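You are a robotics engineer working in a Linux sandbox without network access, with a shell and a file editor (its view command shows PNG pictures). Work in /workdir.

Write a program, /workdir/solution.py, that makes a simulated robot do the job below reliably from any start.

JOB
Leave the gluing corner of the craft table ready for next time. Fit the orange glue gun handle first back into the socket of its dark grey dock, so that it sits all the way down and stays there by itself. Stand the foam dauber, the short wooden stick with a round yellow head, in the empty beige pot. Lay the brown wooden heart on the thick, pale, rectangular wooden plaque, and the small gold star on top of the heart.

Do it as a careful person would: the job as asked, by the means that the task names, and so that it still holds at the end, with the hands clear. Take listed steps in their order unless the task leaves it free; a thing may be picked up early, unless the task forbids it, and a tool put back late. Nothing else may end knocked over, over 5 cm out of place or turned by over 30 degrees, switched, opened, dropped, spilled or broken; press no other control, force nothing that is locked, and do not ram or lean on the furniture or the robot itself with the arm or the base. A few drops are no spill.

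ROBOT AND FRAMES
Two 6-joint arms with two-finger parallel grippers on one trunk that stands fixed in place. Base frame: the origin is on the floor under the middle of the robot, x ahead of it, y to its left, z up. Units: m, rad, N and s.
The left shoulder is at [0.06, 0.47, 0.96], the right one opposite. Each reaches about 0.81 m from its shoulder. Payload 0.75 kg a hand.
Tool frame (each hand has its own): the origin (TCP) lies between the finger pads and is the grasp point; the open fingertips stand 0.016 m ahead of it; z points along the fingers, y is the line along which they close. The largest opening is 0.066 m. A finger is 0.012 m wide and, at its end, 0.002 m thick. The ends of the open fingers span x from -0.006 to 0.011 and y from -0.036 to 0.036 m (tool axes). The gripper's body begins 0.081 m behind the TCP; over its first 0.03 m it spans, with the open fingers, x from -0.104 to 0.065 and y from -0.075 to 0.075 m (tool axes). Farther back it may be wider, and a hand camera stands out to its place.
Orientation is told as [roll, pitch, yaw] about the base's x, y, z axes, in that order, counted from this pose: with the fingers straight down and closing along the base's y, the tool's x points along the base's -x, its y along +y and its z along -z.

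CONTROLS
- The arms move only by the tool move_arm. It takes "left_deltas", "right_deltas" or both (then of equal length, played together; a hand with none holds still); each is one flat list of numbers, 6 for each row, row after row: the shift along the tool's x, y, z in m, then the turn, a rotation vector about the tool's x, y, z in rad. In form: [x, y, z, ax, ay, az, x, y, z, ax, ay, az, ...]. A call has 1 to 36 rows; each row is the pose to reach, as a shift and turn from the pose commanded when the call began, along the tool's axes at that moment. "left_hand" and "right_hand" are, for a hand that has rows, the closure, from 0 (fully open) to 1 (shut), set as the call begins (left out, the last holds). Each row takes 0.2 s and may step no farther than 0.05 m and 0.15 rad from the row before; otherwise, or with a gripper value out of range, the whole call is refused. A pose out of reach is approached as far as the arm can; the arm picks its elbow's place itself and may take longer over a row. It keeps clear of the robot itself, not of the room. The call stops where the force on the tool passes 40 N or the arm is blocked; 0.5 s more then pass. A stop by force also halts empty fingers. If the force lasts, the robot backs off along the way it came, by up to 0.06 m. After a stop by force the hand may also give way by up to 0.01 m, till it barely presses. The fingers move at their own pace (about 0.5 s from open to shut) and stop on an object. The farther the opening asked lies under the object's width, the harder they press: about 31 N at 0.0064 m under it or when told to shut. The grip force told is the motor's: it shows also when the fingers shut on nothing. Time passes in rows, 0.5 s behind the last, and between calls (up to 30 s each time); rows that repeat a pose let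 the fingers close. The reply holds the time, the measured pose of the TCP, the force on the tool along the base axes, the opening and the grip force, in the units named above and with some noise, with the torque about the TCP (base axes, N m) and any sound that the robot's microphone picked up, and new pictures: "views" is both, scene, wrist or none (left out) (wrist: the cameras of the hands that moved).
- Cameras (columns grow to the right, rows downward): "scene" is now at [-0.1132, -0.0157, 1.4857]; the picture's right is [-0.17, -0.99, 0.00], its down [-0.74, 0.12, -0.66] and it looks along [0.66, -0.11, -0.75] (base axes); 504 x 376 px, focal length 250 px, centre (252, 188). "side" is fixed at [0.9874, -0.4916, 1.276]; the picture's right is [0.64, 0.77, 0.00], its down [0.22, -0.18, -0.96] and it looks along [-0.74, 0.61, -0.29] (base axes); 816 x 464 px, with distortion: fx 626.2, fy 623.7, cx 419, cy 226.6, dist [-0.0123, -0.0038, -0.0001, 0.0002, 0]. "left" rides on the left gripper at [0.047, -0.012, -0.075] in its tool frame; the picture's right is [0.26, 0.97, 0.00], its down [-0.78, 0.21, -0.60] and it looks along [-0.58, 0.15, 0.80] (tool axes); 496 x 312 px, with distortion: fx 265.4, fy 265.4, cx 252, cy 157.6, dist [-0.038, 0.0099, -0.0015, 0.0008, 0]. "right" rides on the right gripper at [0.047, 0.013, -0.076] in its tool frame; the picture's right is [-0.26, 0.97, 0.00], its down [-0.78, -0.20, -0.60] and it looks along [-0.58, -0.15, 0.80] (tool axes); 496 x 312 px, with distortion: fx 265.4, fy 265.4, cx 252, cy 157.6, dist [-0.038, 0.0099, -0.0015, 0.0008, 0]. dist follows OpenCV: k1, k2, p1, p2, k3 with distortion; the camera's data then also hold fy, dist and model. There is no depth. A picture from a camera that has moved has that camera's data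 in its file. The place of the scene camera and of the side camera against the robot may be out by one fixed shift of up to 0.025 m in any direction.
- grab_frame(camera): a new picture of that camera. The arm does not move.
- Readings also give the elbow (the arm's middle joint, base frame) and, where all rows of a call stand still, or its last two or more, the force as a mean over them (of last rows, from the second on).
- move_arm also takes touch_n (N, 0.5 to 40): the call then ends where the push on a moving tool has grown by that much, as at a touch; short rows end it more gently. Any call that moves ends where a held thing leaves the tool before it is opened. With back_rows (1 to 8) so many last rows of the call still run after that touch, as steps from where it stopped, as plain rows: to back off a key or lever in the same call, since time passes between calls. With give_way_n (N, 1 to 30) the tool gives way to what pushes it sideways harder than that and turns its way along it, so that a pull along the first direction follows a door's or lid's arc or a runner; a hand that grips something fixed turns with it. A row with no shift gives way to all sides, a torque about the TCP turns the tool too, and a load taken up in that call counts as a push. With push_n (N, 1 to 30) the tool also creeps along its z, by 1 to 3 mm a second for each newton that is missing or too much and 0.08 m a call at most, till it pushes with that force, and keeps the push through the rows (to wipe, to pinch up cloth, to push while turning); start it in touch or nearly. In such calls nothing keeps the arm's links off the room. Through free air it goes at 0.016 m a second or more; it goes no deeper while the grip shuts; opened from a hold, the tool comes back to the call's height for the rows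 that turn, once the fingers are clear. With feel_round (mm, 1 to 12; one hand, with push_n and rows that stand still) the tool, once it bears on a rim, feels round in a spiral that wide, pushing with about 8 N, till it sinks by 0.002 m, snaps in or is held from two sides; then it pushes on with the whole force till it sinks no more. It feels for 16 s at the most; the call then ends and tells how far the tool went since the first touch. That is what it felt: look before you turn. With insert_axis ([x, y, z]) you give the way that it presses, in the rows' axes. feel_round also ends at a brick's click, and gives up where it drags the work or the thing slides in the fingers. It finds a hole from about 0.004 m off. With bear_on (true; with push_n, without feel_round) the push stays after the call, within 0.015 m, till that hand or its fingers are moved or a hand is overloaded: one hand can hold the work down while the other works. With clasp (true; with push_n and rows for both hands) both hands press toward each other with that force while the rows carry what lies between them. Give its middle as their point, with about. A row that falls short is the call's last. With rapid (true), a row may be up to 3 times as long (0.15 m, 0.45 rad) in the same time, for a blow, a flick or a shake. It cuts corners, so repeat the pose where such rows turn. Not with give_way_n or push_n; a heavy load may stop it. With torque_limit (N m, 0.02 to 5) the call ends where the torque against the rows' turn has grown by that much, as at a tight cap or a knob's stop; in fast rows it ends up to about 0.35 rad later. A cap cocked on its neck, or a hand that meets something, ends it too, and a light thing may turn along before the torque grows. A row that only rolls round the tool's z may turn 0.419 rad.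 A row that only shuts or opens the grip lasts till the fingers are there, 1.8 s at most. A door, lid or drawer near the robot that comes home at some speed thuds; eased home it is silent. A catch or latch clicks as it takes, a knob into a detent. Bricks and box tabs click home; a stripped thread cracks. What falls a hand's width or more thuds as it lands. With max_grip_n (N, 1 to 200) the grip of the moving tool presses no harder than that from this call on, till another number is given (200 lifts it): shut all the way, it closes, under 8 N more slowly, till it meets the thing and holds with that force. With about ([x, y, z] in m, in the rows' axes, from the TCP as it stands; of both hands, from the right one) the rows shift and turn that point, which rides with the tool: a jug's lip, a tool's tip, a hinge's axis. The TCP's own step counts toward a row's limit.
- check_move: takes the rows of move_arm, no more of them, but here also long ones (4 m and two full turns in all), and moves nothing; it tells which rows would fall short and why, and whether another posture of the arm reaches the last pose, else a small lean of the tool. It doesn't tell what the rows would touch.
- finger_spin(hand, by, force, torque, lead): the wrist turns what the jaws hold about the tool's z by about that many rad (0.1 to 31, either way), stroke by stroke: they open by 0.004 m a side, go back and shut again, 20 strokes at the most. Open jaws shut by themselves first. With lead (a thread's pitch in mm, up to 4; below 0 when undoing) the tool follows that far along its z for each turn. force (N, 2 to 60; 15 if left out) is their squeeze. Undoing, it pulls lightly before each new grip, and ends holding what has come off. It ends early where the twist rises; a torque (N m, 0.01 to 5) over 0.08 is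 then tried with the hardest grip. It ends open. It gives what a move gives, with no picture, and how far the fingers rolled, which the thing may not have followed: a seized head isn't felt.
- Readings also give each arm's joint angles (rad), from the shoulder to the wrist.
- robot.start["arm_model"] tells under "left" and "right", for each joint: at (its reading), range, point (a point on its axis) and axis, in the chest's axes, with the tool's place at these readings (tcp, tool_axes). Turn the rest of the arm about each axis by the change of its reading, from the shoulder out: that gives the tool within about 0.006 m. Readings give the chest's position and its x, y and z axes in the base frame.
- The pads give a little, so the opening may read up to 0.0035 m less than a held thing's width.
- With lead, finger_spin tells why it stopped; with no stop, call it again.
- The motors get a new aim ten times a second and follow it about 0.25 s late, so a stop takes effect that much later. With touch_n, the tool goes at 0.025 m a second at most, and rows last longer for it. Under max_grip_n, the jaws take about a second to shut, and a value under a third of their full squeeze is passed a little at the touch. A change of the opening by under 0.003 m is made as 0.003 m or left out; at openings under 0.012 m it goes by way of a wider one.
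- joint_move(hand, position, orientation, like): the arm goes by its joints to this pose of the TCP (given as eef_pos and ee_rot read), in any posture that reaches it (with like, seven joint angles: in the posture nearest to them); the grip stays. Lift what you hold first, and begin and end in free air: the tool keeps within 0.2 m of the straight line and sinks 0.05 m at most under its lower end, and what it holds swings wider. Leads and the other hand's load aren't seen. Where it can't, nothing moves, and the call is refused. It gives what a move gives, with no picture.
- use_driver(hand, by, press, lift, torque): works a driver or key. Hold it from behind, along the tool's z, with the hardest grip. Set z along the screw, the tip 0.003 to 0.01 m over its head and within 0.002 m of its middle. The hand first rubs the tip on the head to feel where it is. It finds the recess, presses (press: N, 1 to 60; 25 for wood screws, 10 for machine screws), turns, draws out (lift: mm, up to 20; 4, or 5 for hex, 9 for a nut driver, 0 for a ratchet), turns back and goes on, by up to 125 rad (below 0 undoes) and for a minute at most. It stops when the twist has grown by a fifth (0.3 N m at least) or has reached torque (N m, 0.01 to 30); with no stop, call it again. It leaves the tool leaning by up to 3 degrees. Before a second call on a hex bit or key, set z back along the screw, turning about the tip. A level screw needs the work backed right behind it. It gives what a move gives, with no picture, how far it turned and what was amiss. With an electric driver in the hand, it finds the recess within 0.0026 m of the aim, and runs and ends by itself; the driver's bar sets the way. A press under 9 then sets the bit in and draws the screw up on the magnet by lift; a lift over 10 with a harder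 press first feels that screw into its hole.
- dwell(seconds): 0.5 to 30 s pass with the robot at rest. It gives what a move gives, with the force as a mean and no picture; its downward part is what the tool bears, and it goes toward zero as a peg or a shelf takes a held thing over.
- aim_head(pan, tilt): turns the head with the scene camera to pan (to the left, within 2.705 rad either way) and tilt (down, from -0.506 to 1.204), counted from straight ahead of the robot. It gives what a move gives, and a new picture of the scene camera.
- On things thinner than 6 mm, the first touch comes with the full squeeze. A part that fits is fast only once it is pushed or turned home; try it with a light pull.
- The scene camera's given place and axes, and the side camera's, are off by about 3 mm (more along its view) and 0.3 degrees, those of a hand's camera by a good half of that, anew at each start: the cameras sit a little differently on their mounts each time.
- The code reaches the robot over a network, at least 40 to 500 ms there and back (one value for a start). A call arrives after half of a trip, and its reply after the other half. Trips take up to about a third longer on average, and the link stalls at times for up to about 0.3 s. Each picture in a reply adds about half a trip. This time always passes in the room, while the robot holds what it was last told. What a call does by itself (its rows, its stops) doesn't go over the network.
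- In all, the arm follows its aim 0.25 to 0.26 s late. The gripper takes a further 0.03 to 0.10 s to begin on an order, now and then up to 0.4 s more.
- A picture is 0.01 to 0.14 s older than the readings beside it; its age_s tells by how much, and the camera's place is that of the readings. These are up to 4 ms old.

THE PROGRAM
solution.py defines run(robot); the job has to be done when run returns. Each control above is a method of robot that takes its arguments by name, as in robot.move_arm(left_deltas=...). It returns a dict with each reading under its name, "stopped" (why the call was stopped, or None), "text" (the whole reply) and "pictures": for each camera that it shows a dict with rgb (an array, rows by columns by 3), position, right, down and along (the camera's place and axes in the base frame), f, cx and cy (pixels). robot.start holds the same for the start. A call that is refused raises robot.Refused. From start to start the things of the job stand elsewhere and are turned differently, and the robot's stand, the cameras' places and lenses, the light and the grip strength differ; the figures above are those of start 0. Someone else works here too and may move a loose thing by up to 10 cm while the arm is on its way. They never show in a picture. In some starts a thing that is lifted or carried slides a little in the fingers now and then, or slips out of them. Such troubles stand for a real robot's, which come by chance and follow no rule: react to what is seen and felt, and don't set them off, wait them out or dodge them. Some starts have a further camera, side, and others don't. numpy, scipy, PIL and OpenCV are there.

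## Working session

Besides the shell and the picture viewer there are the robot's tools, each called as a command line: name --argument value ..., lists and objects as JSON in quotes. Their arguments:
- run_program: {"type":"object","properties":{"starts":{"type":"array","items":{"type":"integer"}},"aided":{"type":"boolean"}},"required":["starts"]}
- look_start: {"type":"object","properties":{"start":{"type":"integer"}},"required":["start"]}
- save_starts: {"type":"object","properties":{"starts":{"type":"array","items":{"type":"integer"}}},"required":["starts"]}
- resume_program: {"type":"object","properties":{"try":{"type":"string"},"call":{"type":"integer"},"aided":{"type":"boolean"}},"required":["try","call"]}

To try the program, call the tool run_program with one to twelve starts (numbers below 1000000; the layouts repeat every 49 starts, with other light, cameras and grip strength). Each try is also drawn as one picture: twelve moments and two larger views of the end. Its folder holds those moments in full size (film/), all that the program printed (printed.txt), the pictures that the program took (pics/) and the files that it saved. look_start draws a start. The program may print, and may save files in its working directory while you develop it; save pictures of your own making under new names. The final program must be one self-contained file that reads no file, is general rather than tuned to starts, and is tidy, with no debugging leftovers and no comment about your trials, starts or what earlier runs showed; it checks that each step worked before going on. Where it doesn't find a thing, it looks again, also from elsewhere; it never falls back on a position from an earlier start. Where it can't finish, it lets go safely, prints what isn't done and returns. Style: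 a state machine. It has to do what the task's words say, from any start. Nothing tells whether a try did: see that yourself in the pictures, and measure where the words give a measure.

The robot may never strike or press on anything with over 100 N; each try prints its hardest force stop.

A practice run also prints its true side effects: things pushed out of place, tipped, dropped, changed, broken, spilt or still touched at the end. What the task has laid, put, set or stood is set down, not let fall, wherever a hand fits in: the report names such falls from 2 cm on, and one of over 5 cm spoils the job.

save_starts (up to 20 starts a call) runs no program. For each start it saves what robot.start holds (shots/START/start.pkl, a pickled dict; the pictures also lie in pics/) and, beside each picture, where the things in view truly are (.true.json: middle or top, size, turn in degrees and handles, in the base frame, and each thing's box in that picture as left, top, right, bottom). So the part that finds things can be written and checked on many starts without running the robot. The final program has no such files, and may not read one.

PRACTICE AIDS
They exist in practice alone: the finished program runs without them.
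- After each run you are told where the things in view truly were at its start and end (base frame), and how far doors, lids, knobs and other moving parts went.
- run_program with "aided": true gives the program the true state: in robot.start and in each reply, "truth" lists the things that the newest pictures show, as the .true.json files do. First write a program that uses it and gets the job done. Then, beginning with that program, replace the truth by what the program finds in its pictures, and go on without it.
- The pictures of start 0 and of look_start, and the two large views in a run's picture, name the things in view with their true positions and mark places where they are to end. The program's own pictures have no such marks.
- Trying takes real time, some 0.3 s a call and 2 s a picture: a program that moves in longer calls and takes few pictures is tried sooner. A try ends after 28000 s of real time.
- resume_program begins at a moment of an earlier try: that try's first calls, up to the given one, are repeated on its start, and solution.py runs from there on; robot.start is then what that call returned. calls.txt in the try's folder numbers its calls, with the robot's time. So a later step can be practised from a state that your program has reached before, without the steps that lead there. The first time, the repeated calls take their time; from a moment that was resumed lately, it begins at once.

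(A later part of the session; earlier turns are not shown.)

run_program --starts '[110,111,112,113,114,115,116,117,118,119,120,121]' --aided false

```text
start 110: the program ran to its end; ended at 357 s after 150 calls; force stops 0; side effects: none; picture: runs/030_start110/film.png
truly, at the start (base frame, m): glue gun middle [0.507, -0.229, 0.928], turned 135.0 degrees; glue dock top [0.651, -0.156, 0.876], turned -135.0 degrees; foam dauber middle [0.536, -0.014, 0.91], turned 135.0 degrees; stir stick pot middle [0.53, 0.091, 0.9], turned -27.0 degrees; wooden heart middle [0.431, -0.039, 0.865], turned -22.0 degrees; pine plaque middle [0.308, -0.14, 0.867], turned -126.0 degrees; star charm middle [0.415, -0.216, 0.862], turned -170.0 degrees; glue gun trigger middle [0.525, -0.21, 0.938], turned to -0.0 degrees (shut 0.0, open 15.0); gold foil seal middle [0.587, 0.148, 0.874], turned 135.0 degrees; glue gun dock middle [0.622, -0.127, 0.881], turned -135.0 degrees; gold foil seal middle [0.629, 0.106, 0.874], turned 135.0 degrees; foil seal rack middle [0.629, 0.106, 0.867], turned 135.0 degrees; glue gun dock power switch middle [0.637, -0.084, 0.879], slid to 0.0 (shut 0.0, open 0.012)
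truly, at the end (base frame, m): glue gun middle [0.647, -0.149, 0.944], turned -135.0 degrees; glue dock top [0.651, -0.156, 0.876], turned -135.0 degrees; foam dauber middle [0.53, 0.09, 0.914], turned 156.0 degrees; stir stick pot middle [0.53, 0.091, 0.9], turned -27.0 degrees; wooden heart middle [0.308, -0.133, 0.879], turned -16.0 degrees; pine plaque middle [0.308, -0.14, 0.867], turned -126.0 degrees; star charm middle [0.309, -0.133, 0.886], turned -152.0 degrees
truly, parts that move: glue gun trigger turns from 0 (shut) to 15 (open) degrees: -0 at the start, -0 to -0 on the way, -0 at the end; glue gun dock power switch slides from 0 (shut) to 12 (open) mm: 0 at the start, 0 to 0 on the way, 0 at the end; seal embosser lever turns from 0 (shut) to 55 (open) degrees: -0 at the start, -0 to -0 on the way, -0 at the end; roller embosser crank turns from 0 (shut) to 360 (open) degrees: 0 at the start, 0 to 0 on the way, 0 at the end
The gluing corner is ready.
calls 150 real 587s

start 111: the program ran to its end; ended at 403 s after 182 calls; force stops 0; side effects: none; picture: runs/030_start111/film.png
truly, at the start (base frame, m): glue gun middle [0.507, -0.229, 0.928], turned 135.0 degrees; glue dock top [0.651, -0.156, 0.876], turned -135.0 degrees; foam dauber middle [0.504, -0.042, 0.91], turned 27.0 degrees; stir stick pot middle [0.513, 0.077, 0.9], turned 170.0 degrees; wooden heart middle [0.414, 0.006, 0.865], turned -86.0 degrees; pine plaque middle [0.325, -0.137, 0.867], turned 35.0 degrees; star charm middle [0.433, -0.194, 0.862], turned 140.0 degrees; glue gun trigger middle [0.525, -0.21, 0.938], turned to -0.0 degrees (shut 0.0, open 15.0); glue gun dock middle [0.622, -0.127, 0.881], turned -135.0 degrees; glue gun dock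 power switch middle [0.637, -0.084, 0.879], slid to 0.0 (shut 0.0, open 0.012); seal embosser lever middle [0.782, 0.301, 0.993], turned to -0.0 degrees (shut 0.0, open 55.0); gold foil seal middle [0.587, 0.148, 0.874], turned 135.0 degrees
truly, at the end (base frame, m): glue gun middle [0.646, -0.148, 0.944], turned -134.0 degrees; glue dock top [0.651, -0.156, 0.876], turned -135.0 degrees; foam dauber middle [0.514, 0.076, 0.914], turned 46.0 degrees; stir stick pot middle [0.513, 0.077, 0.9], turned 170.0 degrees; wooden heart middle [0.322, -0.133, 0.879], turned -85.0 degrees; pine plaque middle [0.325, -0.137, 0.867], turned 35.0 degrees; star charm middle [0.323, -0.134, 0.886], turned 178.0 degrees
truly, parts that move: glue gun trigger turns from 0 (shut) to 15 (open) degrees: -0 at the start, -0 to -0 on the way, -0 at the end; glue gun dock power switch slides from 0 (shut) to 12 (open) mm: 0 at the start, 0 to 0 on the way, 0 at the end; seal embosser lever turns from 0 (shut) to 55 (open) degrees: -0 at the start, -0 to -0 on the way, -0 at the end
The gluing corner is ready.
calls 182 real 702s

start 112: the program ran to its end; ended at 444 s after 179 calls; force stops 0; side effects: none; picture: runs/030_start112/film.png
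truly, at the start (base frame, m): glue gun middle [0.57, -0.054, 0.928], turned 180.0 degrees; glue dock top [0.62, 0.1, 0.876], turned -90.0 degrees; foam dauber middle [0.44, 0.179, 0.91], turned 142.0 degrees; stir stick pot middle [0.337, 0.159, 0.9], turned -159.0 degrees; wooden heart middle [0.386, 0.012, 0.865], turned -78.0 degrees; pine plaque middle [0.344, -0.113, 0.867], turned 10.0 degrees; star charm middle [0.633, -0.16, 0.862], turned 68.0 degrees; gold foil seal middle [0.36, 0.27, 0.874], turned 180.0 degrees; gold foil seal middle [0.42, 0.27, 0.874], turned 180.0 degrees; foil seal rack middle [0.42, 0.27, 0.867], turned 180.0 degrees; gold foil seal middle [0.48, 0.27, 0.874], turned 180.0 degrees; glue gun dock power switch middle [0.56, 0.141, 0.879], slid to 0.0 (shut 0.0, open 0.012); glue gun trigger middle [0.57, -0.028, 0.938], turned to -0.0 degrees (shut 0.0, open 15.0); glue gun dock middle [0.58, 0.1, 0.881], turned -90.0 degrees; seal embosser lever middle [0.39, 0.515, 0.993], turned to -0.0 degrees (shut 0.0, open 55.0)
truly, at the end (base frame, m): glue gun middle [0.613, 0.097, 0.944], turned -90.0 degrees; glue dock top [0.62, 0.1, 0.876], turned -90.0 degrees; foam dauber middle [0.336, 0.158, 0.914], turned 129.0 degrees; stir stick pot middle [0.337, 0.159, 0.9], turned -159.0 degrees; wooden heart middle [0.345, -0.108, 0.879], turned -80.0 degrees; pine plaque middle [0.344, -0.113, 0.867], turned 10.0 degrees; star charm middle [0.346, -0.106, 0.886], turned 72.0 degrees; seal embosser lever middle [0.39, 0.515, 0.993], turned to -0.0 degrees (shut 0.0, open 55.0); seal embosser middle [0.39, 0.47, 0.888], turned 0.0 degrees; gold foil seal middle [0.36, 0.27, 0.874], turned 180.0 degrees; gold foil seal middle [0.42,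 0.27, 0.874], turned 180.0 degrees; foil seal rack middle [0.42, 0.27, 0.867], turned 180.0 degrees; gold foil seal middle [0.48, 0.27, 0.874], turned 180.0 degrees
truly, parts that move: glue gun dock power switch slides from 0 (shut) to 12 (open) mm: 0 at the start, 0 to 0 on the way, 0 at the end; glue gun trigger turns from 0 (shut) to 15 (open) degrees: -0 at the start, -0 to -0 on the way, -0 at the end; seal embosser lever turns from 0 (shut) to 55 (open) degrees: -0 at the start, -0 to -0 on the way, -0 at the end; roller embosser crank turns from 0 (shut) to 360 (open) degrees: 0 at the start, 0 to 0 on the way, 0 at the end
The gluing corner is ready.
calls 179 real 733s

start 113: the program ran to its end; ended at 365 s after 168 calls; force stops 0; side effects: none; picture: runs/030_start113/film.png
truly, at the start (base frame, m): glue gun middle [0.57, -0.053, 0.928], turned -180.0 degrees; glue dock top [0.62, 0.1, 0.876], turned -90.0 degrees; foam dauber middle [0.318, 0.138, 0.91], turned 5.0 degrees; stir stick pot middle [0.383, 0.148, 0.9], turned 1.0 degrees; wooden heart middle [0.346, 0.053, 0.865], turned -20.0 degrees; pine plaque middle [0.405, -0.125, 0.867], turned -51.0 degrees; star charm middle [0.515, -0.052, 0.862], turned -51.0 degrees; gold foil seal middle [0.36, 0.27, 0.874], turned -180.0 degrees; gold foil seal middle [0.42, 0.27, 0.874], turned -180.0 degrees; foil seal rack middle [0.42, 0.27, 0.867], turned -180.0 degrees; gold foil seal middle [0.48, 0.27, 0.874], turned -180.0 degrees; glue gun dock power switch middle [0.56, 0.141, 0.879], slid to 0.0 (shut 0.0, open 0.012); glue gun trigger middle [0.57, -0.027, 0.938], turned to -0.0 degrees (shut 0.0, open 15.0); glue gun dock middle [0.58, 0.1, 0.881], turned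 -90.0 degrees; seal embosser lever middle [0.39, 0.515, 0.993], turned to -0.0 degrees (shut 0.0, open 55.0); seal embosser middle [0.39, 0.47, 0.888], turned 0.0 degrees
truly, at the end (base frame, m): glue gun middle [0.616, 0.101, 0.944], turned -91.0 degrees; glue dock top [0.62, 0.1, 0.876], turned -90.0 degrees; foam dauber middle [0.384, 0.147, 0.914], turned 1.0 degrees; stir stick pot middle [0.383, 0.148, 0.9], turned 1.0 degrees; wooden heart middle [0.405, -0.124, 0.879], turned -31.0 degrees; pine plaque middle [0.405, -0.125, 0.867], turned -51.0 degrees; star charm middle [0.405, -0.125, 0.886], turned -53.0 degrees; seal embosser lever middle [0.39, 0.515, 0.993], turned to -0.0 degrees (shut 0.0, open 55.0); seal embosser middle [0.39, 0.47, 0.888], turned 0.0 degrees; gold foil seal middle [0.36, 0.27, 0.874], turned -180.0 degrees; gold foil seal middle [0.42, 0.27, 0.874], turned -180.0 degrees; foil seal rack middle [0.42, 0.27, 0.867], turned -180.0 degrees; gold foil seal middle [0.48, 0.27, 0.874], turned -180.0 degrees
truly, parts that move: glue gun dock power switch slides from 0 (shut) to 12 (open) mm: 0 at the start, 0 to 0 on the way, 0 at the end; glue gun trigger turns from 0 (shut) to 15 (open) degrees: -0 at the start, -0 to -0 on the way, -0 at the end; seal embosser lever turns from 0 (shut) to 55 (open) degrees: -0 at the start, -0 to -0 on the way, -0 at the end; roller embosser crank turns from 0 (shut) to 360 (open) degrees: 0 at the start, 0 to 0 on the way, 0 at the end
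The gluing corner is ready.
calls 168 real 606s

start 114: the program ran to its end; ended at 380 s after 171 calls; force stops 0; side effects: none; picture: runs/030_start114/film.png
truly, at the start (base frame, m): glue gun middle [0.57, -0.054, 0.928], turned 180.0 degrees; glue dock top [0.62, 0.1, 0.876], turned -90.0 degrees; foam dauber middle [0.471, 0.0, 0.91], turned -114.0 degrees; stir stick pot middle [0.367, 0.129, 0.9], turned -130.0 degrees; wooden heart middle [0.374, 0.023, 0.865], turned -177.0 degrees; pine plaque middle [0.416, -0.154, 0.867], turned 99.0 degrees; star charm middle [0.489, -0.096, 0.862], turned -24.0 degrees; gold foil seal middle [0.36, 0.27, 0.874], turned 180.0 degrees; gold foil seal middle [0.42, 0.27, 0.874], turned 180.0 degrees; foil seal rack middle [0.42, 0.27, 0.867], turned 180.0 degrees; glue gun trigger middle [0.57, -0.028, 0.938], turned to -0.0 degrees (shut 0.0, open 15.0); gold foil seal middle [0.48, 0.27, 0.874], turned 180.0 degrees; glue gun dock power switch middle [0.56, 0.141, 0.879], slid to 0.0 (shut 0.0, open 0.012); glue gun dock middle [0.58, 0.1, 0.881], turned -90.0 degrees
truly, at the end (base frame, m): glue gun middle [0.614, 0.099, 0.944], turned -90.0 degrees; glue dock top [0.62, 0.1, 0.876], turned -90.0 degrees; foam dauber middle [0.365, 0.128, 0.914], turned -93.0 degrees; stir stick pot middle [0.367, 0.129, 0.9], turned -130.0 degrees; wooden heart middle [0.419, -0.157, 0.879], turned 168.0 degrees; pine plaque middle [0.416, -0.154, 0.867], turned 99.0 degrees; star charm middle [0.421, -0.158, 0.886], turned -23.0 degrees; seal embosser lever middle [0.39, 0.515, 0.993], turned to -0.0 degrees (shut 0.0, open 55.0); seal embosser middle [0.39, 0.47, 0.888], turned 0.0 degrees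; gold foil seal middle [0.36, 0.27, 0.874], turned 180.0 degrees; gold foil seal middle [0.42, 0.27, 0.874], turned 180.0 degrees; foil seal rack middle [0.42, 0.27, 0.867], turned 180.0 degrees; gold foil seal middle [0.48, 0.27, 0.874], turned 180.0 degrees
truly, parts that move: glue gun trigger turns from 0 (shut) to 15 (open) degrees: -0 at the start, -0 to -0 on the way, -0 at the end; glue gun dock power switch slides from 0 (shut) to 12 (open) mm: 0 at the start, 0 to 0 on the way, 0 at the end; seal embosser lever turns from 0 (shut) to 55 (open) degrees: -0 at the start, -0 to -0 on the way, -0 at the end; roller embosser crank turns from 0 (shut) to 360 (open) degrees: 0 at the start, 0 to 0 on the way, 0 at the end
The gluing corner is ready.
calls 171 real 624s

start 115: the program ran to its end; ended at 373 s after 167 calls; force stops 0; side effects: none; picture: runs/030_start115/film.png
truly, at the start (base frame, m): glue gun middle [0.57, -0.003, 0.928], turned -180.0 degrees; glue dock top [0.62, 0.15, 0.876], turned -90.0 degrees; foam dauber middle [0.317, 0.208, 0.91], turned -169.0 degrees; stir stick pot middle [0.396, 0.174, 0.9], turned -89.0 degrees; wooden heart middle [0.396, 0.055, 0.865], turned 9.0 degrees; pine plaque middle [0.396, -0.11, 0.867], turned -91.0 degrees; star charm middle [0.478, -0.055, 0.862], turned -80.0 degrees; gold foil seal middle [0.36, 0.32, 0.874], turned -180.0 degrees; gold foil seal middle [0.42, 0.32, 0.874], turned -180.0 degrees; foil seal rack middle [0.42, 0.32, 0.867], turned -180.0 degrees; glue gun trigger middle [0.57, 0.023, 0.938], turned to -0.0 degrees (shut 0.0, open 15.0); gold foil seal middle [0.48, 0.32, 0.874], turned -180.0 degrees; glue gun dock power switch middle [0.56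, 0.191, 0.879], slid to 0.0 (shut 0.0, open 0.012); glue gun dock middle [0.58, 0.15, 0.881], turned -90.0 degrees
truly, at the end (base frame, m): glue gun middle [0.613, 0.15, 0.944], turned -90.0 degrees; glue dock top [0.62, 0.15, 0.876], turned -90.0 degrees; foam dauber middle [0.397, 0.173, 0.914], turned -170.0 degrees; stir stick pot middle [0.396, 0.174, 0.9], turned -89.0 degrees; wooden heart middle [0.395, -0.103, 0.879], turned 19.0 degrees; pine plaque middle [0.396, -0.11, 0.867], turned -91.0 degrees; star charm middle [0.396, -0.104, 0.886], turned -74.0 degrees; seal embosser lever middle [0.39, 0.565, 0.993], turned to -0.0 degrees (shut 0.0, open 55.0); seal embosser middle [0.39, 0.52, 0.888], turned 0.0 degrees; gold foil seal middle [0.36, 0.32, 0.874], turned -180.0 degrees; gold foil seal middle [0.42, 0.32, 0.874], turned -180.0 degrees; foil seal rack middle [0.42, 0.32, 0.867], turned -180.0 degrees; gold foil seal middle [0.48, 0.32, 0.874], turned -180.0 degrees
truly, parts that move: glue gun trigger turns from 0 (shut) to 15 (open) degrees: -0 at the start, -0 to -0 on the way, -0 at the end; glue gun dock power switch slides from 0 (shut) to 12 (open) mm: 0 at the start, 0 to 0 on the way, 0 at the end; seal embosser lever turns from 0 (shut) to 55 (open) degrees: -0 at the start, -0 to -0 on the way, -0 at the end; roller embosser crank turns from 0 (shut) to 360 (open) degrees: 0 at the start, 0 to 0 on the way, 0 at the end
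The gluing corner is ready.
calls 167 real 616s

start 116: the program ran to its end; ended at 355 s after 153 calls; force stops 0; side effects: none; picture: runs/030_start116/film.png
truly, at the start (base frame, m): glue gun middle [0.57, 0.046, 0.928], turned 180.0 degrees; glue dock top [0.62, 0.2, 0.876], turned -90.0 degrees; foam dauber middle [0.362, 0.19, 0.91], turned 51.0 degrees; stir stick pot middle [0.391, 0.264, 0.9], turned -13.0 degrees; wooden heart middle [0.379, 0.104, 0.865], turned -79.0 degrees; pine plaque middle [0.377, -0.018, 0.867], turned -74.0 degrees; star charm middle [0.476, -0.034, 0.862], turned 93.0 degrees; gold foil seal middle [0.36, 0.37, 0.874], turned 180.0 degrees; gold foil seal middle [0.42, 0.37, 0.874], turned 180.0 degrees; foil seal rack middle [0.42, 0.37, 0.867], turned 180.0 degrees; gold foil seal middle [0.48, 0.37, 0.874], turned 180.0 degrees; glue gun dock power switch middle [0.56, 0.241, 0.879], slid to 0.0 (shut 0.0, open 0.012); glue gun trigger middle [0.57, 0.072, 0.938], turned to -0.0 degrees (shut 0.0, open 15.0); glue gun dock middle [0.58, 0.2, 0.881], turned -90.0 degrees; seal embosser lever middle [0.39, 0.615, 0.993], turned to -0.0 degrees (shut 0.0, open 55.0); greeting card middle [0.637, 0.335, 0.874], turned 180.0 degrees
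truly, at the end (base frame, m): glue gun middle [0.614, 0.2, 0.944], turned -90.0 degrees; glue dock top [0.62, 0.2, 0.876], turned -90.0 degrees; foam dauber middle [0.393, 0.265, 0.914], turned 52.0 degrees; stir stick pot middle [0.391, 0.264, 0.9], turned -13.0 degrees; wooden heart middle [0.38, -0.02, 0.879], turned -93.0 degrees; pine plaque middle [0.377, -0.018, 0.867], turned -74.0 degrees; star charm middle [0.381, -0.017, 0.886], turned 98.0 degrees; seal embosser lever middle [0.39, 0.615, 0.993], turned to -0.0 degrees (shut 0.0, open 55.0); gold foil seal middle [0.36, 0.37, 0.874], turned 180.0 degrees; seal embosser middle [0.39, 0.57, 0.888], turned 0.0 degrees; gold foil seal middle [0.42, 0.37, 0.874], turned 180.0 degrees; foil seal rack middle [0.42, 0.37, 0.867], turned 180.0 degrees; gold foil seal middle [0.48, 0.37, 0.874], turned 180.0 degrees
truly, parts that move: glue gun dock power switch slides from 0 (shut) to 12 (open) mm: 0 at the start, 0 to 0 on the way, 0 at the end; glue gun trigger turns from 0 (shut) to 15 (open) degrees: -0 at the start, -0 to -0 on the way, -0 at the end; seal embosser lever turns from 0 (shut) to 55 (open) degrees: -0 at the start, -0 to -0 on the way, -0 at the end; roller embosser crank turns from 0 (shut) to 360 (open) degrees: 0 at the start, 0 to 0 on the way, 0 at the end
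The gluing corner is ready.
calls 153 real 576s

start 117: the program ran to its end; ended at 392 s after 175 calls; force stops 0; side effects: none; picture: runs/030_start117/film.png
truly, at the start (base frame, m): glue gun middle [0.57, -0.053, 0.928], turned -180.0 degrees; glue dock top [0.62, 0.1, 0.876], turned -90.0 degrees; foam dauber middle [0.374, 0.109, 0.91], turned 95.0 degrees; stir stick pot middle [0.405, 0.191, 0.9], turned 101.0 degrees; wooden heart middle [0.347, 0.023, 0.865], turned 154.0 degrees; pine plaque middle [0.397, -0.12, 0.867], turned 47.0 degrees; star charm middle [0.528, -0.182, 0.862], turned -90.0 degrees; gold foil seal middle [0.36, 0.27, 0.874], turned -180.0 degrees; gold foil seal middle [0.42, 0.27, 0.874], turned -180.0 degrees; foil seal rack middle [0.42, 0.27, 0.867], turned -180.0 degrees; gold foil seal middle [0.48, 0.27, 0.874], turned -180.0 degrees; glue gun trigger middle [0.57, -0.027, 0.938], turned to -0.0 degrees (shut 0.0, open 15.0); glue gun dock power switch middle [0.56, 0.141, 0.879], slid to 0.0 (shut 0.0, open 0.012); glue gun dock middle [0.58, 0.1, 0.881], turned -90.0 degrees
truly, at the end (base frame, m): glue gun middle [0.615, 0.101, 0.944], turned -89.0 degrees; glue dock top [0.62, 0.1, 0.876], turned -90.0 degrees; foam dauber middle [0.405, 0.19, 0.914], turned 100.0 degrees; stir stick pot middle [0.405, 0.191, 0.9], turned 102.0 degrees; wooden heart middle [0.398, -0.114, 0.879], turned 136.0 degrees; pine plaque middle [0.397, -0.118, 0.867], turned 46.0 degrees; star charm middle [0.397, -0.119, 0.886], turned -78.0 degrees; seal embosser lever middle [0.39, 0.515, 0.993], turned to -0.0 degrees (shut 0.0, open 55.0); seal embosser middle [0.39, 0.47, 0.888], turned 0.0 degrees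; gold foil seal middle [0.36, 0.27, 0.874], turned -180.0 degrees; gold foil seal middle [0.42, 0.27, 0.874], turned -180.0 degrees; foil seal rack middle [0.42, 0.27, 0.867], turned -180.0 degrees; gold foil seal middle [0.48, 0.27, 0.874], turned -180.0 degrees
truly, parts that move: glue gun trigger turns from 0 (shut) to 15 (open) degrees: -0 at the start, -0 to -0 on the way, -0 at the end; glue gun dock power switch slides from 0 (shut) to 12 (open) mm: 0 at the start, 0 to 0 on the way, 0 at the end; seal embosser lever turns from 0 (shut) to 55 (open) degrees: -0 at the start, -0 to -0 on the way, -0 at the end; roller embosser crank turns from 0 (shut) to 360 (open) degrees: 0 at the start, 0 to 0 on the way, 0 at the end
The gluing corner is ready.
calls 175 real 650s

start 118: the program ran to its end; ended at 443 s after 180 calls; force stops 0; side effects: none; picture: runs/030_start118/film.png
truly, at the start (base frame, m): glue gun middle [0.57, -0.103, 0.928], turned -180.0 degrees; glue dock top [0.62, 0.05, 0.876], turned -90.0 degrees; foam dauber middle [0.438, 0.134, 0.91], turned 1.0 degrees; stir stick pot middle [0.34, 0.119, 0.9], turned 20.0 degrees; wooden heart middle [0.35, -0.045, 0.865], turned 172.0 degrees; pine plaque middle [0.401, -0.197, 0.867], turned -32.0 degrees; star charm middle [0.501, -0.21, 0.862], turned -72.0 degrees; gold foil seal middle [0.36, 0.22, 0.874], turned -180.0 degrees; gold foil seal middle [0.42, 0.22, 0.874], turned -180.0 degrees; foil seal rack middle [0.42, 0.22, 0.867], turned -180.0 degrees; gold foil seal middle [0.48, 0.22, 0.874], turned -180.0 degrees; glue gun dock power switch middle [0.56, 0.091, 0.879], slid to 0.0 (shut 0.0, open 0.012); glue gun trigger middle [0.57, -0.077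, 0.938], turned to -0.0 degrees (shut 0.0, open 15.0); glue gun dock middle [0.58, 0.05, 0.881], turned -90.0 degrees; seal embosser lever middle [0.39, 0.465, 0.993], turned to -0.0 degrees (shut 0.0, open 55.0); seal embosser middle [0.39, 0.42, 0.888], turned 0.0 degrees
truly, at the end (base frame, m): glue gun middle [0.613, 0.051, 0.944], turned -90.0 degrees; glue dock top [0.62, 0.05, 0.876], turned -90.0 degrees; foam dauber middle [0.339, 0.118, 0.914], turned 2.0 degrees; stir stick pot middle [0.34, 0.119, 0.9], turned 20.0 degrees; wooden heart middle [0.401, -0.197, 0.879], turned 158.0 degrees; pine plaque middle [0.401, -0.197, 0.867], turned -32.0 degrees; star charm middle [0.402, -0.201, 0.886], turned -73.0 degrees; seal embosser lever middle [0.39, 0.465, 0.993], turned to -0.0 degrees (shut 0.0, open 55.0); seal embosser middle [0.39, 0.42, 0.888], turned 0.0 degrees; gold foil seal middle [0.36, 0.22, 0.874], turned -180.0 degrees; gold foil seal middle [0.42, 0.22, 0.874], turned -180.0 degrees; foil seal rack middle [0.42, 0.22, 0.867], turned -180.0 degrees
truly, parts that move: glue gun dock power switch slides from 0 (shut) to 12 (open) mm: 0 at the start, 0 to 0 on the way, 0 at the end; glue gun trigger turns from 0 (shut) to 15 (open) degrees: -0 at the start, -0 to -0 on the way, -0 at the end; seal embosser lever turns from 0 (shut) to 55 (open) degrees: -0 at the start, -0 to -0 on the way, -0 at the end; roller embosser crank turns from 0 (shut) to 360 (open) degrees: 0 at the start, 0 to 0 on the way, 0 at the end
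The gluing corner is ready.
calls 180 real 717s

start 119: the program ran to its end; ended at 378 s after 171 calls; force stops 0; side effects: none; picture: runs/030_start119/film.png
truly, at the start (base frame, m): glue gun middle [0.57, -0.054, 0.928], turned 180.0 degrees; glue dock top [0.62, 0.1, 0.876], turned -90.0 degrees; foam dauber middle [0.328, 0.077, 0.91], turned -43.0 degrees; stir stick pot middle [0.371, 0.161, 0.9], turned 49.0 degrees; wooden heart middle [0.35, -0.01, 0.865], turned -157.0 degrees; pine plaque middle [0.363, -0.136, 0.867], turned -150.0 degrees; star charm middle [0.463, -0.171, 0.862], turned 80.0 degrees; gold foil seal middle [0.36, 0.27, 0.874], turned 180.0 degrees; gold foil seal middle [0.42, 0.27, 0.874], turned 180.0 degrees; foil seal rack middle [0.42, 0.27, 0.867], turned 180.0 degrees; gold foil seal middle [0.48, 0.27, 0.874], turned 180.0 degrees; glue gun trigger middle [0.57, -0.028, 0.938], turned to -0.0 degrees (shut 0.0, open 15.0); glue gun dock power switch middle [0.56, 0.141, 0.879], slid to 0.0 (shut 0.0, open 0.012); glue gun dock middle [0.58, 0.1, 0.881], turned -90.0 degrees
truly, at the end (base frame, m): glue gun middle [0.616, 0.1, 0.944], turned -89.0 degrees; glue dock top [0.62, 0.1, 0.876], turned -90.0 degrees; foam dauber middle [0.373, 0.162, 0.914], turned -48.0 degrees; stir stick pot middle [0.371, 0.161, 0.9], turned 49.0 degrees; wooden heart middle [0.361, -0.139, 0.879], turned -159.0 degrees; pine plaque middle [0.363, -0.136, 0.867], turned -150.0 degrees; star charm middle [0.362, -0.138, 0.886], turned 73.0 degrees; seal embosser lever middle [0.39, 0.515, 0.993], turned to -0.0 degrees (shut 0.0, open 55.0); seal embosser middle [0.39, 0.47, 0.888], turned 0.0 degrees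; gold foil seal middle [0.36, 0.27, 0.874], turned 180.0 degrees; gold foil seal middle [0.42, 0.27, 0.874], turned 180.0 degrees; foil seal rack middle [0.42, 0.27, 0.867], turned 180.0 degrees; gold foil seal middle [0.48, 0.27, 0.874], turned 180.0 degrees
truly, parts that move: glue gun trigger turns from 0 (shut) to 15 (open) degrees: -0 at the start, -0 to -0 on the way, -0 at the end; glue gun dock power switch slides from 0 (shut) to 12 (open) mm: 0 at the start, 0 to 0 on the way, 0 at the end; seal embosser lever turns from 0 (shut) to 55 (open) degrees: -0 at the start, -0 to -0 on the way, -0 at the end; roller embosser crank turns from 0 (shut) to 360 (open) degrees: 0 at the start, 0 to 0 on the way, 0 at the end
The gluing corner is ready.
calls 171 real 628s

start 120: the program ran to its end; ended at 512 s after 197 calls; force stops 0; side effects: none; picture: runs/030_start120/film.png
truly, at the start (base frame, m): glue gun middle [0.62, -0.053, 0.928], turned -180.0 degrees; glue dock top [0.67, 0.1, 0.876], turned -90.0 degrees; foam dauber middle [0.478, 0.058, 0.91], turned -65.0 degrees; stir stick pot middle [0.39, 0.176, 0.9], turned 25.0 degrees; wooden heart middle [0.393, 0.014, 0.865], turned 78.0 degrees; pine plaque middle [0.459, -0.128, 0.867], turned -108.0 degrees; star charm middle [0.595, -0.181, 0.862], turned -153.0 degrees; gold foil seal middle [0.41, 0.27, 0.874], turned -180.0 degrees; gold foil seal middle [0.47, 0.27, 0.874], turned -180.0 degrees; foil seal rack middle [0.47, 0.27, 0.867], turned -180.0 degrees; gold foil seal middle [0.53, 0.27, 0.874], turned -180.0 degrees; glue gun dock power switch middle [0.61, 0.141, 0.879], slid to 0.0 (shut 0.0, open 0.012); seal embosser lever middle [0.44, 0.515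, 0.993], turned to -0.0 degrees (shut 0.0, open 55.0); glue gun trigger middle [0.62, -0.027, 0.938], turned to -0.0 degrees (shut 0.0, open 15.0); glue gun dock middle [0.63, 0.1, 0.881], turned -90.0 degrees; seal embosser middle [0.44, 0.47, 0.888], turned 0.0 degrees
truly, at the end (base frame, m): glue gun middle [0.663, 0.101, 0.944], turned -90.0 degrees; glue dock top [0.67, 0.1, 0.876], turned -90.0 degrees; foam dauber middle [0.393, 0.178, 0.914], turned -74.0 degrees; stir stick pot middle [0.39, 0.176, 0.9], turned 25.0 degrees; wooden heart middle [0.462, -0.128, 0.879], turned 72.0 degrees; pine plaque middle [0.461, -0.128, 0.867], turned -109.0 degrees; star charm middle [0.459, -0.129, 0.886], turned -143.0 degrees; seal embosser lever middle [0.44, 0.515, 0.993], turned to -0.0 degrees (shut 0.0, open 55.0); seal embosser middle [0.44, 0.47, 0.888], turned 0.0 degrees; gold foil seal middle [0.41, 0.27, 0.874], turned -180.0 degrees; gold foil seal middle [0.47, 0.27, 0.874], turned -180.0 degrees; foil seal rack middle [0.47, 0.27, 0.867], turned -180.0 degrees; gold foil seal middle [0.53, 0.27, 0.874], turned -180.0 degrees
truly, parts that move: glue gun dock power switch slides from 0 (shut) to 12 (open) mm: 0 at the start, 0 to 0 on the way, 0 at the end; seal embosser lever turns from 0 (shut) to 55 (open) degrees: -0 at the start, -0 to -0 on the way, -0 at the end; glue gun trigger turns from 0 (shut) to 15 (open) degrees: -0 at the start, -0 to -0 on the way, -0 at the end; roller embosser crank turns from 0 (shut) to 360 (open) degrees: 0 at the start, 0 to 0 on the way, 0 at the end
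LOWER: the gun has caught on the rim
The gluing corner is ready.
calls 197 real 819s

start 121: the program ran to its end; ended at 420 s after 170 calls; force stops 0; side effects: none; picture: runs/030_start121/film.png
truly, at the start (base frame, m): glue gun middle [0.57, -0.053, 0.928], turned -180.0 degrees; glue dock top [0.62, 0.1, 0.876], turned -90.0 degrees; foam dauber middle [0.431, 0.14, 0.91], turned 155.0 degrees; stir stick pot middle [0.338, 0.166, 0.9], turned 10.0 degrees; wooden heart middle [0.407, 0.006, 0.865], turned 71.0 degrees; pine plaque middle [0.41, -0.122, 0.867], turned -70.0 degrees; star charm middle [0.508, -0.102, 0.862], turned -131.0 degrees; gold foil seal middle [0.36, 0.27, 0.874], turned -180.0 degrees; gold foil seal middle [0.42, 0.27, 0.874], turned -180.0 degrees; foil seal rack middle [0.42, 0.27, 0.867], turned -180.0 degrees; gold foil seal middle [0.48, 0.27, 0.874], turned -180.0 degrees; glue gun dock power switch middle [0.56, 0.141, 0.879], slid to 0.0 (shut 0.0, open 0.012); glue gun trigger middle [0.57, -0.027, 0.938], turned to -0.0 degrees (shut 0.0, open 15.0); glue gun dock middle [0.58, 0.1, 0.881], turned -90.0 degrees; seal embosser lever middle [0.39, 0.515, 0.993], turned to -0.0 degrees (shut 0.0, open 55.0)
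truly, at the end (base frame, m): glue gun middle [0.613, 0.099, 0.944], turned -89.0 degrees; glue dock top [0.62, 0.1, 0.876], turned -90.0 degrees; foam dauber middle [0.338, 0.165, 0.914], turned 164.0 degrees; stir stick pot middle [0.338, 0.166, 0.9], turned 10.0 degrees; wooden heart middle [0.412, -0.119, 0.879], turned 70.0 degrees; pine plaque middle [0.411, -0.122, 0.867], turned -70.0 degrees; star charm middle [0.408, -0.121, 0.886], turned -124.0 degrees; seal embosser lever middle [0.39, 0.515, 0.993], turned to -0.0 degrees (shut 0.0, open 55.0); seal embosser middle [0.39, 0.47, 0.888], turned 0.0 degrees; gold foil seal middle [0.36, 0.27, 0.874], turned -180.0 degrees; gold foil seal middle [0.42, 0.27, 0.874], turned -180.0 degrees; foil seal rack middle [0.42, 0.27, 0.867], turned -180.0 degrees; gold foil seal middle [0.48, 0.27, 0.874], turned -180.0 degrees
truly, parts that move: glue gun dock power switch slides from 0 (shut) to 12 (open) mm: 0 at the start, 0 to 0 on the way, 0 at the end; glue gun trigger turns from 0 (shut) to 15 (open) degrees: -0 at the start, -0 to -0 on the way, -0 at the end; seal embosser lever turns from 0 (shut) to 55 (open) degrees: -0 at the start, -0 to -0 on the way, -0 at the end; roller embosser crank turns from 0 (shut) to 360 (open) degrees: 0 at the start, 0 to 0 on the way, 0 at the end
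The gluing corner is ready.
calls 170 real 684s
```

```bash
cd /workdir; cat > dev/lw.sh <<'EOF'
#!/bin/bash
# lw.sh RUN : last gun leg
n=$(grep -n "leg gun" /workdir/runs/$1*/log.txt | tail -1 | cut -d: -f1)
tail -n +$n /workdir/runs/$1*/log.txt | awk 'NR==1{print} /^GRIP/{f=1} /^RELEASE/{exit} f' | grep -v " SEE " | sed 's/  */ /g' | cut -c1-170
EOF
chmod +x dev/lw.sh; dev/lw.sh 030_start120; grep -l "caught on the rim" runs/02[1-9]*/log.txt runs/030*/log.txt
```

```text
 leg gun left tilt 61 at [ 40.2 -0.7 122.1] roll -12 q [-0.51, 0.74, 1.03, -1.09, 0.99, 1.24]
GRIP (231s) gun
 52 fingers left -> 36.7 force 33.2
 53 t151 l to [ 537.4 31. 1009.5] err [ 0.4 -0. -5.8] 0.6deg F [ 2 -1 -11] w 36.7
CARRY (241s) gun
 54 t157 l to [ 632.9 101.3 1043.8] err [-1.3 -0.7 -0.9] 0.9deg F [ 2 -3 2] w 36.7
LOWER (251s) gun
 55 t162 r to [ 575.7 -75.6 1054.2] err [ 1.8 -0.2 -3.9] 0.6deg F [-19 -9 0] w 66.0
 57 HOLD 0.77 -> 0.77 d0.0,0.0 0.0s
 58 t167 l to [ 633. 102. 1042.9] err [ 0.3 -0.4 1.6] 0.2deg F [-17 19 -7] w 36.7
 59 t169 r to [ 572.8 -74.6 1057.4] err [-1.1 0.6 -0.7] 0.5deg F [13 6 -5] w 66.0
 61 HOLD 0.75 -> 0.75 d0.0,0.0 0.0s
 62 t174 l to [ 632.8 101.6 1034.7] err [-0.3 -0.8 1.3] 0.1deg F [ 13 -13 1] w 36.7
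 64 HOLD 0.82 -> 0.82 d0.0,0.0 0.0s
 65 t179 l to [ 633.7 102.6 1028.5] err [ 0.8 -0.1 0.2] 0.3deg F [ 7 -8 2] w 36.7
 66 t182 l to [ 634.5 102.5 1021.8] err [ 1.6 -0.1 10.6] 1.5deg F [ 5 -7 9] w 36.7
PRINT LOWER: the gun has caught on the rim
RECOVER (298s) gun
 67 t185 l to [ 635.2 103.7 1043. ] err [ 0.7 1.1 -1.3] 0.3deg F [ 3 -2 -12] w 36.7
CARRY (303s) gun
 68 t190 r to [ 295.8 -466.3 1204. ] err [-8.7 3.6 8.1] 2.2deg F [11 2 9] w 66.0
 69 t193 l to [ 633.3 103.6 1045.9] err [0.4 1. 0.8] 0.2deg F [-16 16 -6] w 36.7
LOWER (315s) gun
 70 t198 r to [ 444.5 -27.5 1094.1] err [-4.1 2.4 0.2] 0.6deg F [-7 -8 -1] w 66.0
 72 HOLD 0.71 -> 0.71 d0.0,0.0 1.5s
 73 t204 l to [ 633.9 105.5 1040. ] err [ 1.7 2.7 -1.3] 0.4deg F [ 23 -22 -1] w 36.7
 75 t214 r to [ 674.9 -124. 1023. ] err [ 3. -5.1 1.4] 0.6deg F [-15 -6 2] w 66.0
 77 HOLD 0.75 -> 0.75 d0.0,0.0 0.0s
 78 t220 l to [ 631.7 101. 1033.5] err [-0.7 -1.6 0.7] 0.0deg F [ 2 -1 4] w 36.7
 80 HOLD 0.72 -> 0.72 d0.0,0.0 1.7s
 81 t227 l to [ 632.2 102.3 1026.9] err [-0.3 -0.5 -0.9] 0.3deg F [-12 14 -3] w 36.7
 82 t229 l to [ 632.1 101.6 1010.8] err [-0.5 -1.2 -0. ] 0.1deg F [ 1 -3 4] w 36.7
 83 t232 l to [632.6 102.2 998.4] err [ 0.1 -0.6 3.6] 0.5deg F [ 3 -4 6] w 36.7
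 84 t233 l to [633.1 102.4 998.2] err [ 0.5 -0.4 6.4] 0.8deg F [ 4 -6 7] w 36.7
runs/021_start26/log.txt
runs/022_start24/log.txt
runs/023_start34/log.txt
runs/023_start37/log.txt
runs/024_start57/log.txt
runs/025_start66/log.txt
runs/029_start100/log.txt
runs/030_start120/log.txt
```

```bash
cd /workdir; sed -n 95,215p src/p1_geometry.py
```

```text
    def __init__(self, bodies, spacing=0.008):
        planes = [np.unique(ConvexHull(body).equations.round(7), axis=0) for body in bodies]
        self.first = np.cumsum([0] + [len(p) for p in planes[:-1]])
        self.normals, self.offsets = np.hsplit(np.concatenate(planes), [3])
        self.frames = [self._frame(body, p, spacing) for body, p in zip(bodies, planes)]
        self.points = np.concatenate(self.frames)
        self.corners = np.concatenate(bodies)

    @staticmethod
    def _frame(body, planes, spacing):
        """Points along the edges of one body."""
        on_plane = np.abs(body @ planes[:, :3].T + planes[:, 3]) < 1e-6
        points = [body]
        for i, j in itertools.combinations(range(len(body)), 2):
            if (on_plane[i] & on_plane[j]).sum() >= 2:
                points.append(np.linspace(body[i], body[j], int(norm(body[i] - body[j]) / spacing) + 2)[1:-1])
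        return np.concatenate(points)

    def gaps(self, points):
        """How far each of the points stays outside, at least; negative inside."""
        return np.maximum.reduceat(self.normals @ points.T + self.offsets, self.first).min(0)

    def gap(self, points):
        return self.gaps(points).min() if len(points) else 1.0

    def hides(self, eye, points, margin=-0.0008):
        """Which of the points lie behind a body, grown by the margin, as seen from the eye."""
        length = norm(eye - points, axis=1)
        rate = self.normals @ unit(eye - points).T
        cut = -(self.normals @ points.T + self.offsets - margin) / np.where(abs(rate) < 1e-9, 1e-9, rate)
        enter = np.maximum.reduceat(np.where(rate <= -1e-9, cut, 0.002), self.first)
        leave = np.minimum.reduceat(np.where(rate > -1e-9, cut, length), self.first)
        return (np.maximum(enter, 0.002) < leave).any(0)


# ---------------------------------------------------------------------------------- the arms

SHOULDER = {'left': np.array([0.06, 0.47, 0.96]), 'right': np.array([0.06, -0.47, 0.96])}
UPPER_ARM, FOREARM, HAND = np.array([0.0595, 0, 0.3]), 0.3, 0.1997
FINGERS_DOWN = turn(math.pi * Y)
OPEN = 0.066
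PARKED = np.array([0, -0.28, 1.40, 0, 2.02, 0])
JOINT_LIMITS = np.array([(-1.9, -1.0, 0.74, -2.2, 0.40, -2.78), (1.9, 1.08, 2.40, 2.2, 2.03, 2.78)])
JOINT_COMFORT = np.array([(-1.6, -0.7, 1.12, -1.9, 0.70, -2.48), (1.6, 0.78, 2.10, 1.9, 1.73, 2.48)])
STRETCHED = 0.95   # with the elbow straighter than this, the joints' friction alone may read as a force stop

UPPER_ARM_BODY = Solids([corners((-0.035, -0.045, 0.05), (0.035, 0.045, 0.3)),
                         corners((-0.035, -0.05, 0.26), (0.09, 0.05, 0.335))], 0.03)
FOREARM_BODY = Solids([corners((-0.03, -0.045, -0.03), (0.03, 0.045, 0.19)),
                       corners((-0.035, -0.04, 0.19), (0.035, 0.04, 0.325))], 0.03)
HAND_BODY = Solids([corners((-0.030, -0.076, -0.098), (0.036, 0.076, -0.068)),
                    corners((-0.106, -0.030, -0.137), (-0.030, 0.030, -0.086)),
                    corners((0.036, -0.027, -0.097), (0.067, 0.027, -0.068)),
                    corners((-0.036, -0.036, -0.225), (0.036, 0.036, -0.098))], 0.015)
FINGER_TIP = np.array([(0.0083, 0, 0.016), (-0.0017, 0, 0.016)])
FINGER_ROOT = np.array([(0.0244, 0, -0.042), (-0.0225, 0, -0.042)])
FINGER_FACE = np.vstack([np.linspace(*FINGER_TIP, 20), *np.linspace(FINGER_TIP, FINGER_ROOT, 60)])
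FINGER_BODY = Solids([np.vstack([FINGER_TIP, FINGER_TIP + 0.0025 * Y, FINGER_ROOT + 0.0058 * Y,
                                 [(0.0198, 0.0272, -0.042), (-0.0170, 0.0272, -0.042)]]),
                      corners((-0.026, 0.0058, -0.070), (0.026, 0.028, -0.042)),
                      corners((0.026, 0.0058, -0.070), (0.034, 0.022, -0.052))], 0.004)


def link_poses(side, q):
    """The poses of upper arm, forearm and tool at the joint angles q."""
    upper = shift(SHOULDER[side]) @ turn(q[0] * Z) @ turn(q[1] * Y)
    fore = upper @ shift(UPPER_ARM) @ turn(q[2] * Y)
    tool = fore @ shift(FOREARM * Z) @ turn(q[3] * Z) @ turn(q[4] * Y) @ turn(q[5] * Z) @ shift(HAND * Z)
    return upper, fore, tool


def tool_pose(side, q):
    return link_poses(side, q)[2]


def joint_angles(side, T):
    """The joint angles, elbow up, for one tool pose or an array of them."""
    wrist = T[..., :3, 3] - HAND * T[..., :3, 2] - SHOULDER[side]
    upper, offset = norm(UPPER_ARM), math.atan2(UPPER_ARM[0], UPPER_ARM[2])
    bend = np.arccos(np.clip(((wrist ** 2).sum(-1) - upper ** 2 - FOREARM ** 2) / (2 * upper * FOREARM), -1, 1))
    waist = np.arctan2(wrist[..., 1], wrist[..., 0])
    lean = (np.arctan2(norm(wrist[..., :2], axis=-1), wrist[..., 2])
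            - np.arctan2(FOREARM * np.sin(bend), upper + FOREARM * np.cos(bend)))
    cw, sw, cp, sp = (f(a)[..., None] for a in (waist, lean + bend) for f in (np.cos, np.sin))
    ahead, across = cw * T[..., 0, :3] + sw * T[..., 1, :3], cw * T[..., 1, :3] - sw * T[..., 0, :3]
    below, along = cp * ahead - sp * T[..., 2, :3], sp * ahead + cp * T[..., 2, :3]
    return np.stack([waist, lean - offset, bend + offset, np.arctan2(across[..., 2], below[..., 2]),
                     np.arccos(np.clip(along[..., 2], -1, 1)), np.arctan2(along[..., 1], -along[..., 0])], -1)


def strain(side, T, slack=0.0):
    """The cost of tool poses for the arm; infinite near the limits of its joints, less so with slack (rad)."""
    q = joint_angles(side, T)
    inside = ((q >= JOINT_LIMITS[0] - slack) & (q <= JOINT_LIMITS[1] + slack)).all(-1)
    outside_comfort = (q - np.clip(q, *JOINT_COMFORT)) / 0.3
    stretch = np.maximum(STRETCHED - q[..., 2], 0) / 0.07
    return np.where(inside, outside_comfort ** 2 @ [1, 1, 1.5, 1, 1, 1] + stretch ** 2, np.inf)


def upward(q):
    """The direction of up in the tool's axes, for an array of joint angles."""
    pitch = q[..., 1] + q[..., 2]
    xy = -np.sin(pitch) * np.exp(-1j * q[..., 3])
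    zx = (np.cos(pitch) + 1j * xy.real) * np.exp(-1j * q[..., 4])
    xy = (zx.imag + 1j * xy.imag) * np.exp(-1j * q[..., 5])
    return np.stack([xy.real, xy.imag, zx.real], -1)


def finger_poses(tool, opening):
    """The poses of both fingers; the second is the mirror image of the first."""
    return [tool @ np.diag([1, sign, 1, 1]) @ shift(opening / 2 * Y) for sign in (1, -1)]


def arm_parts(side, q, opening):
    """Pairs of body and pose that make up an arm, the fingers last."""
    upper, fore, tool = link_poses(side, q)
    return [(UPPER_ARM_BODY, upper), (FOREARM_BODY, fore), (HAND_BODY, tool),
            *((FINGER_BODY, T) for T in finger_poses(tool, opening))]
```

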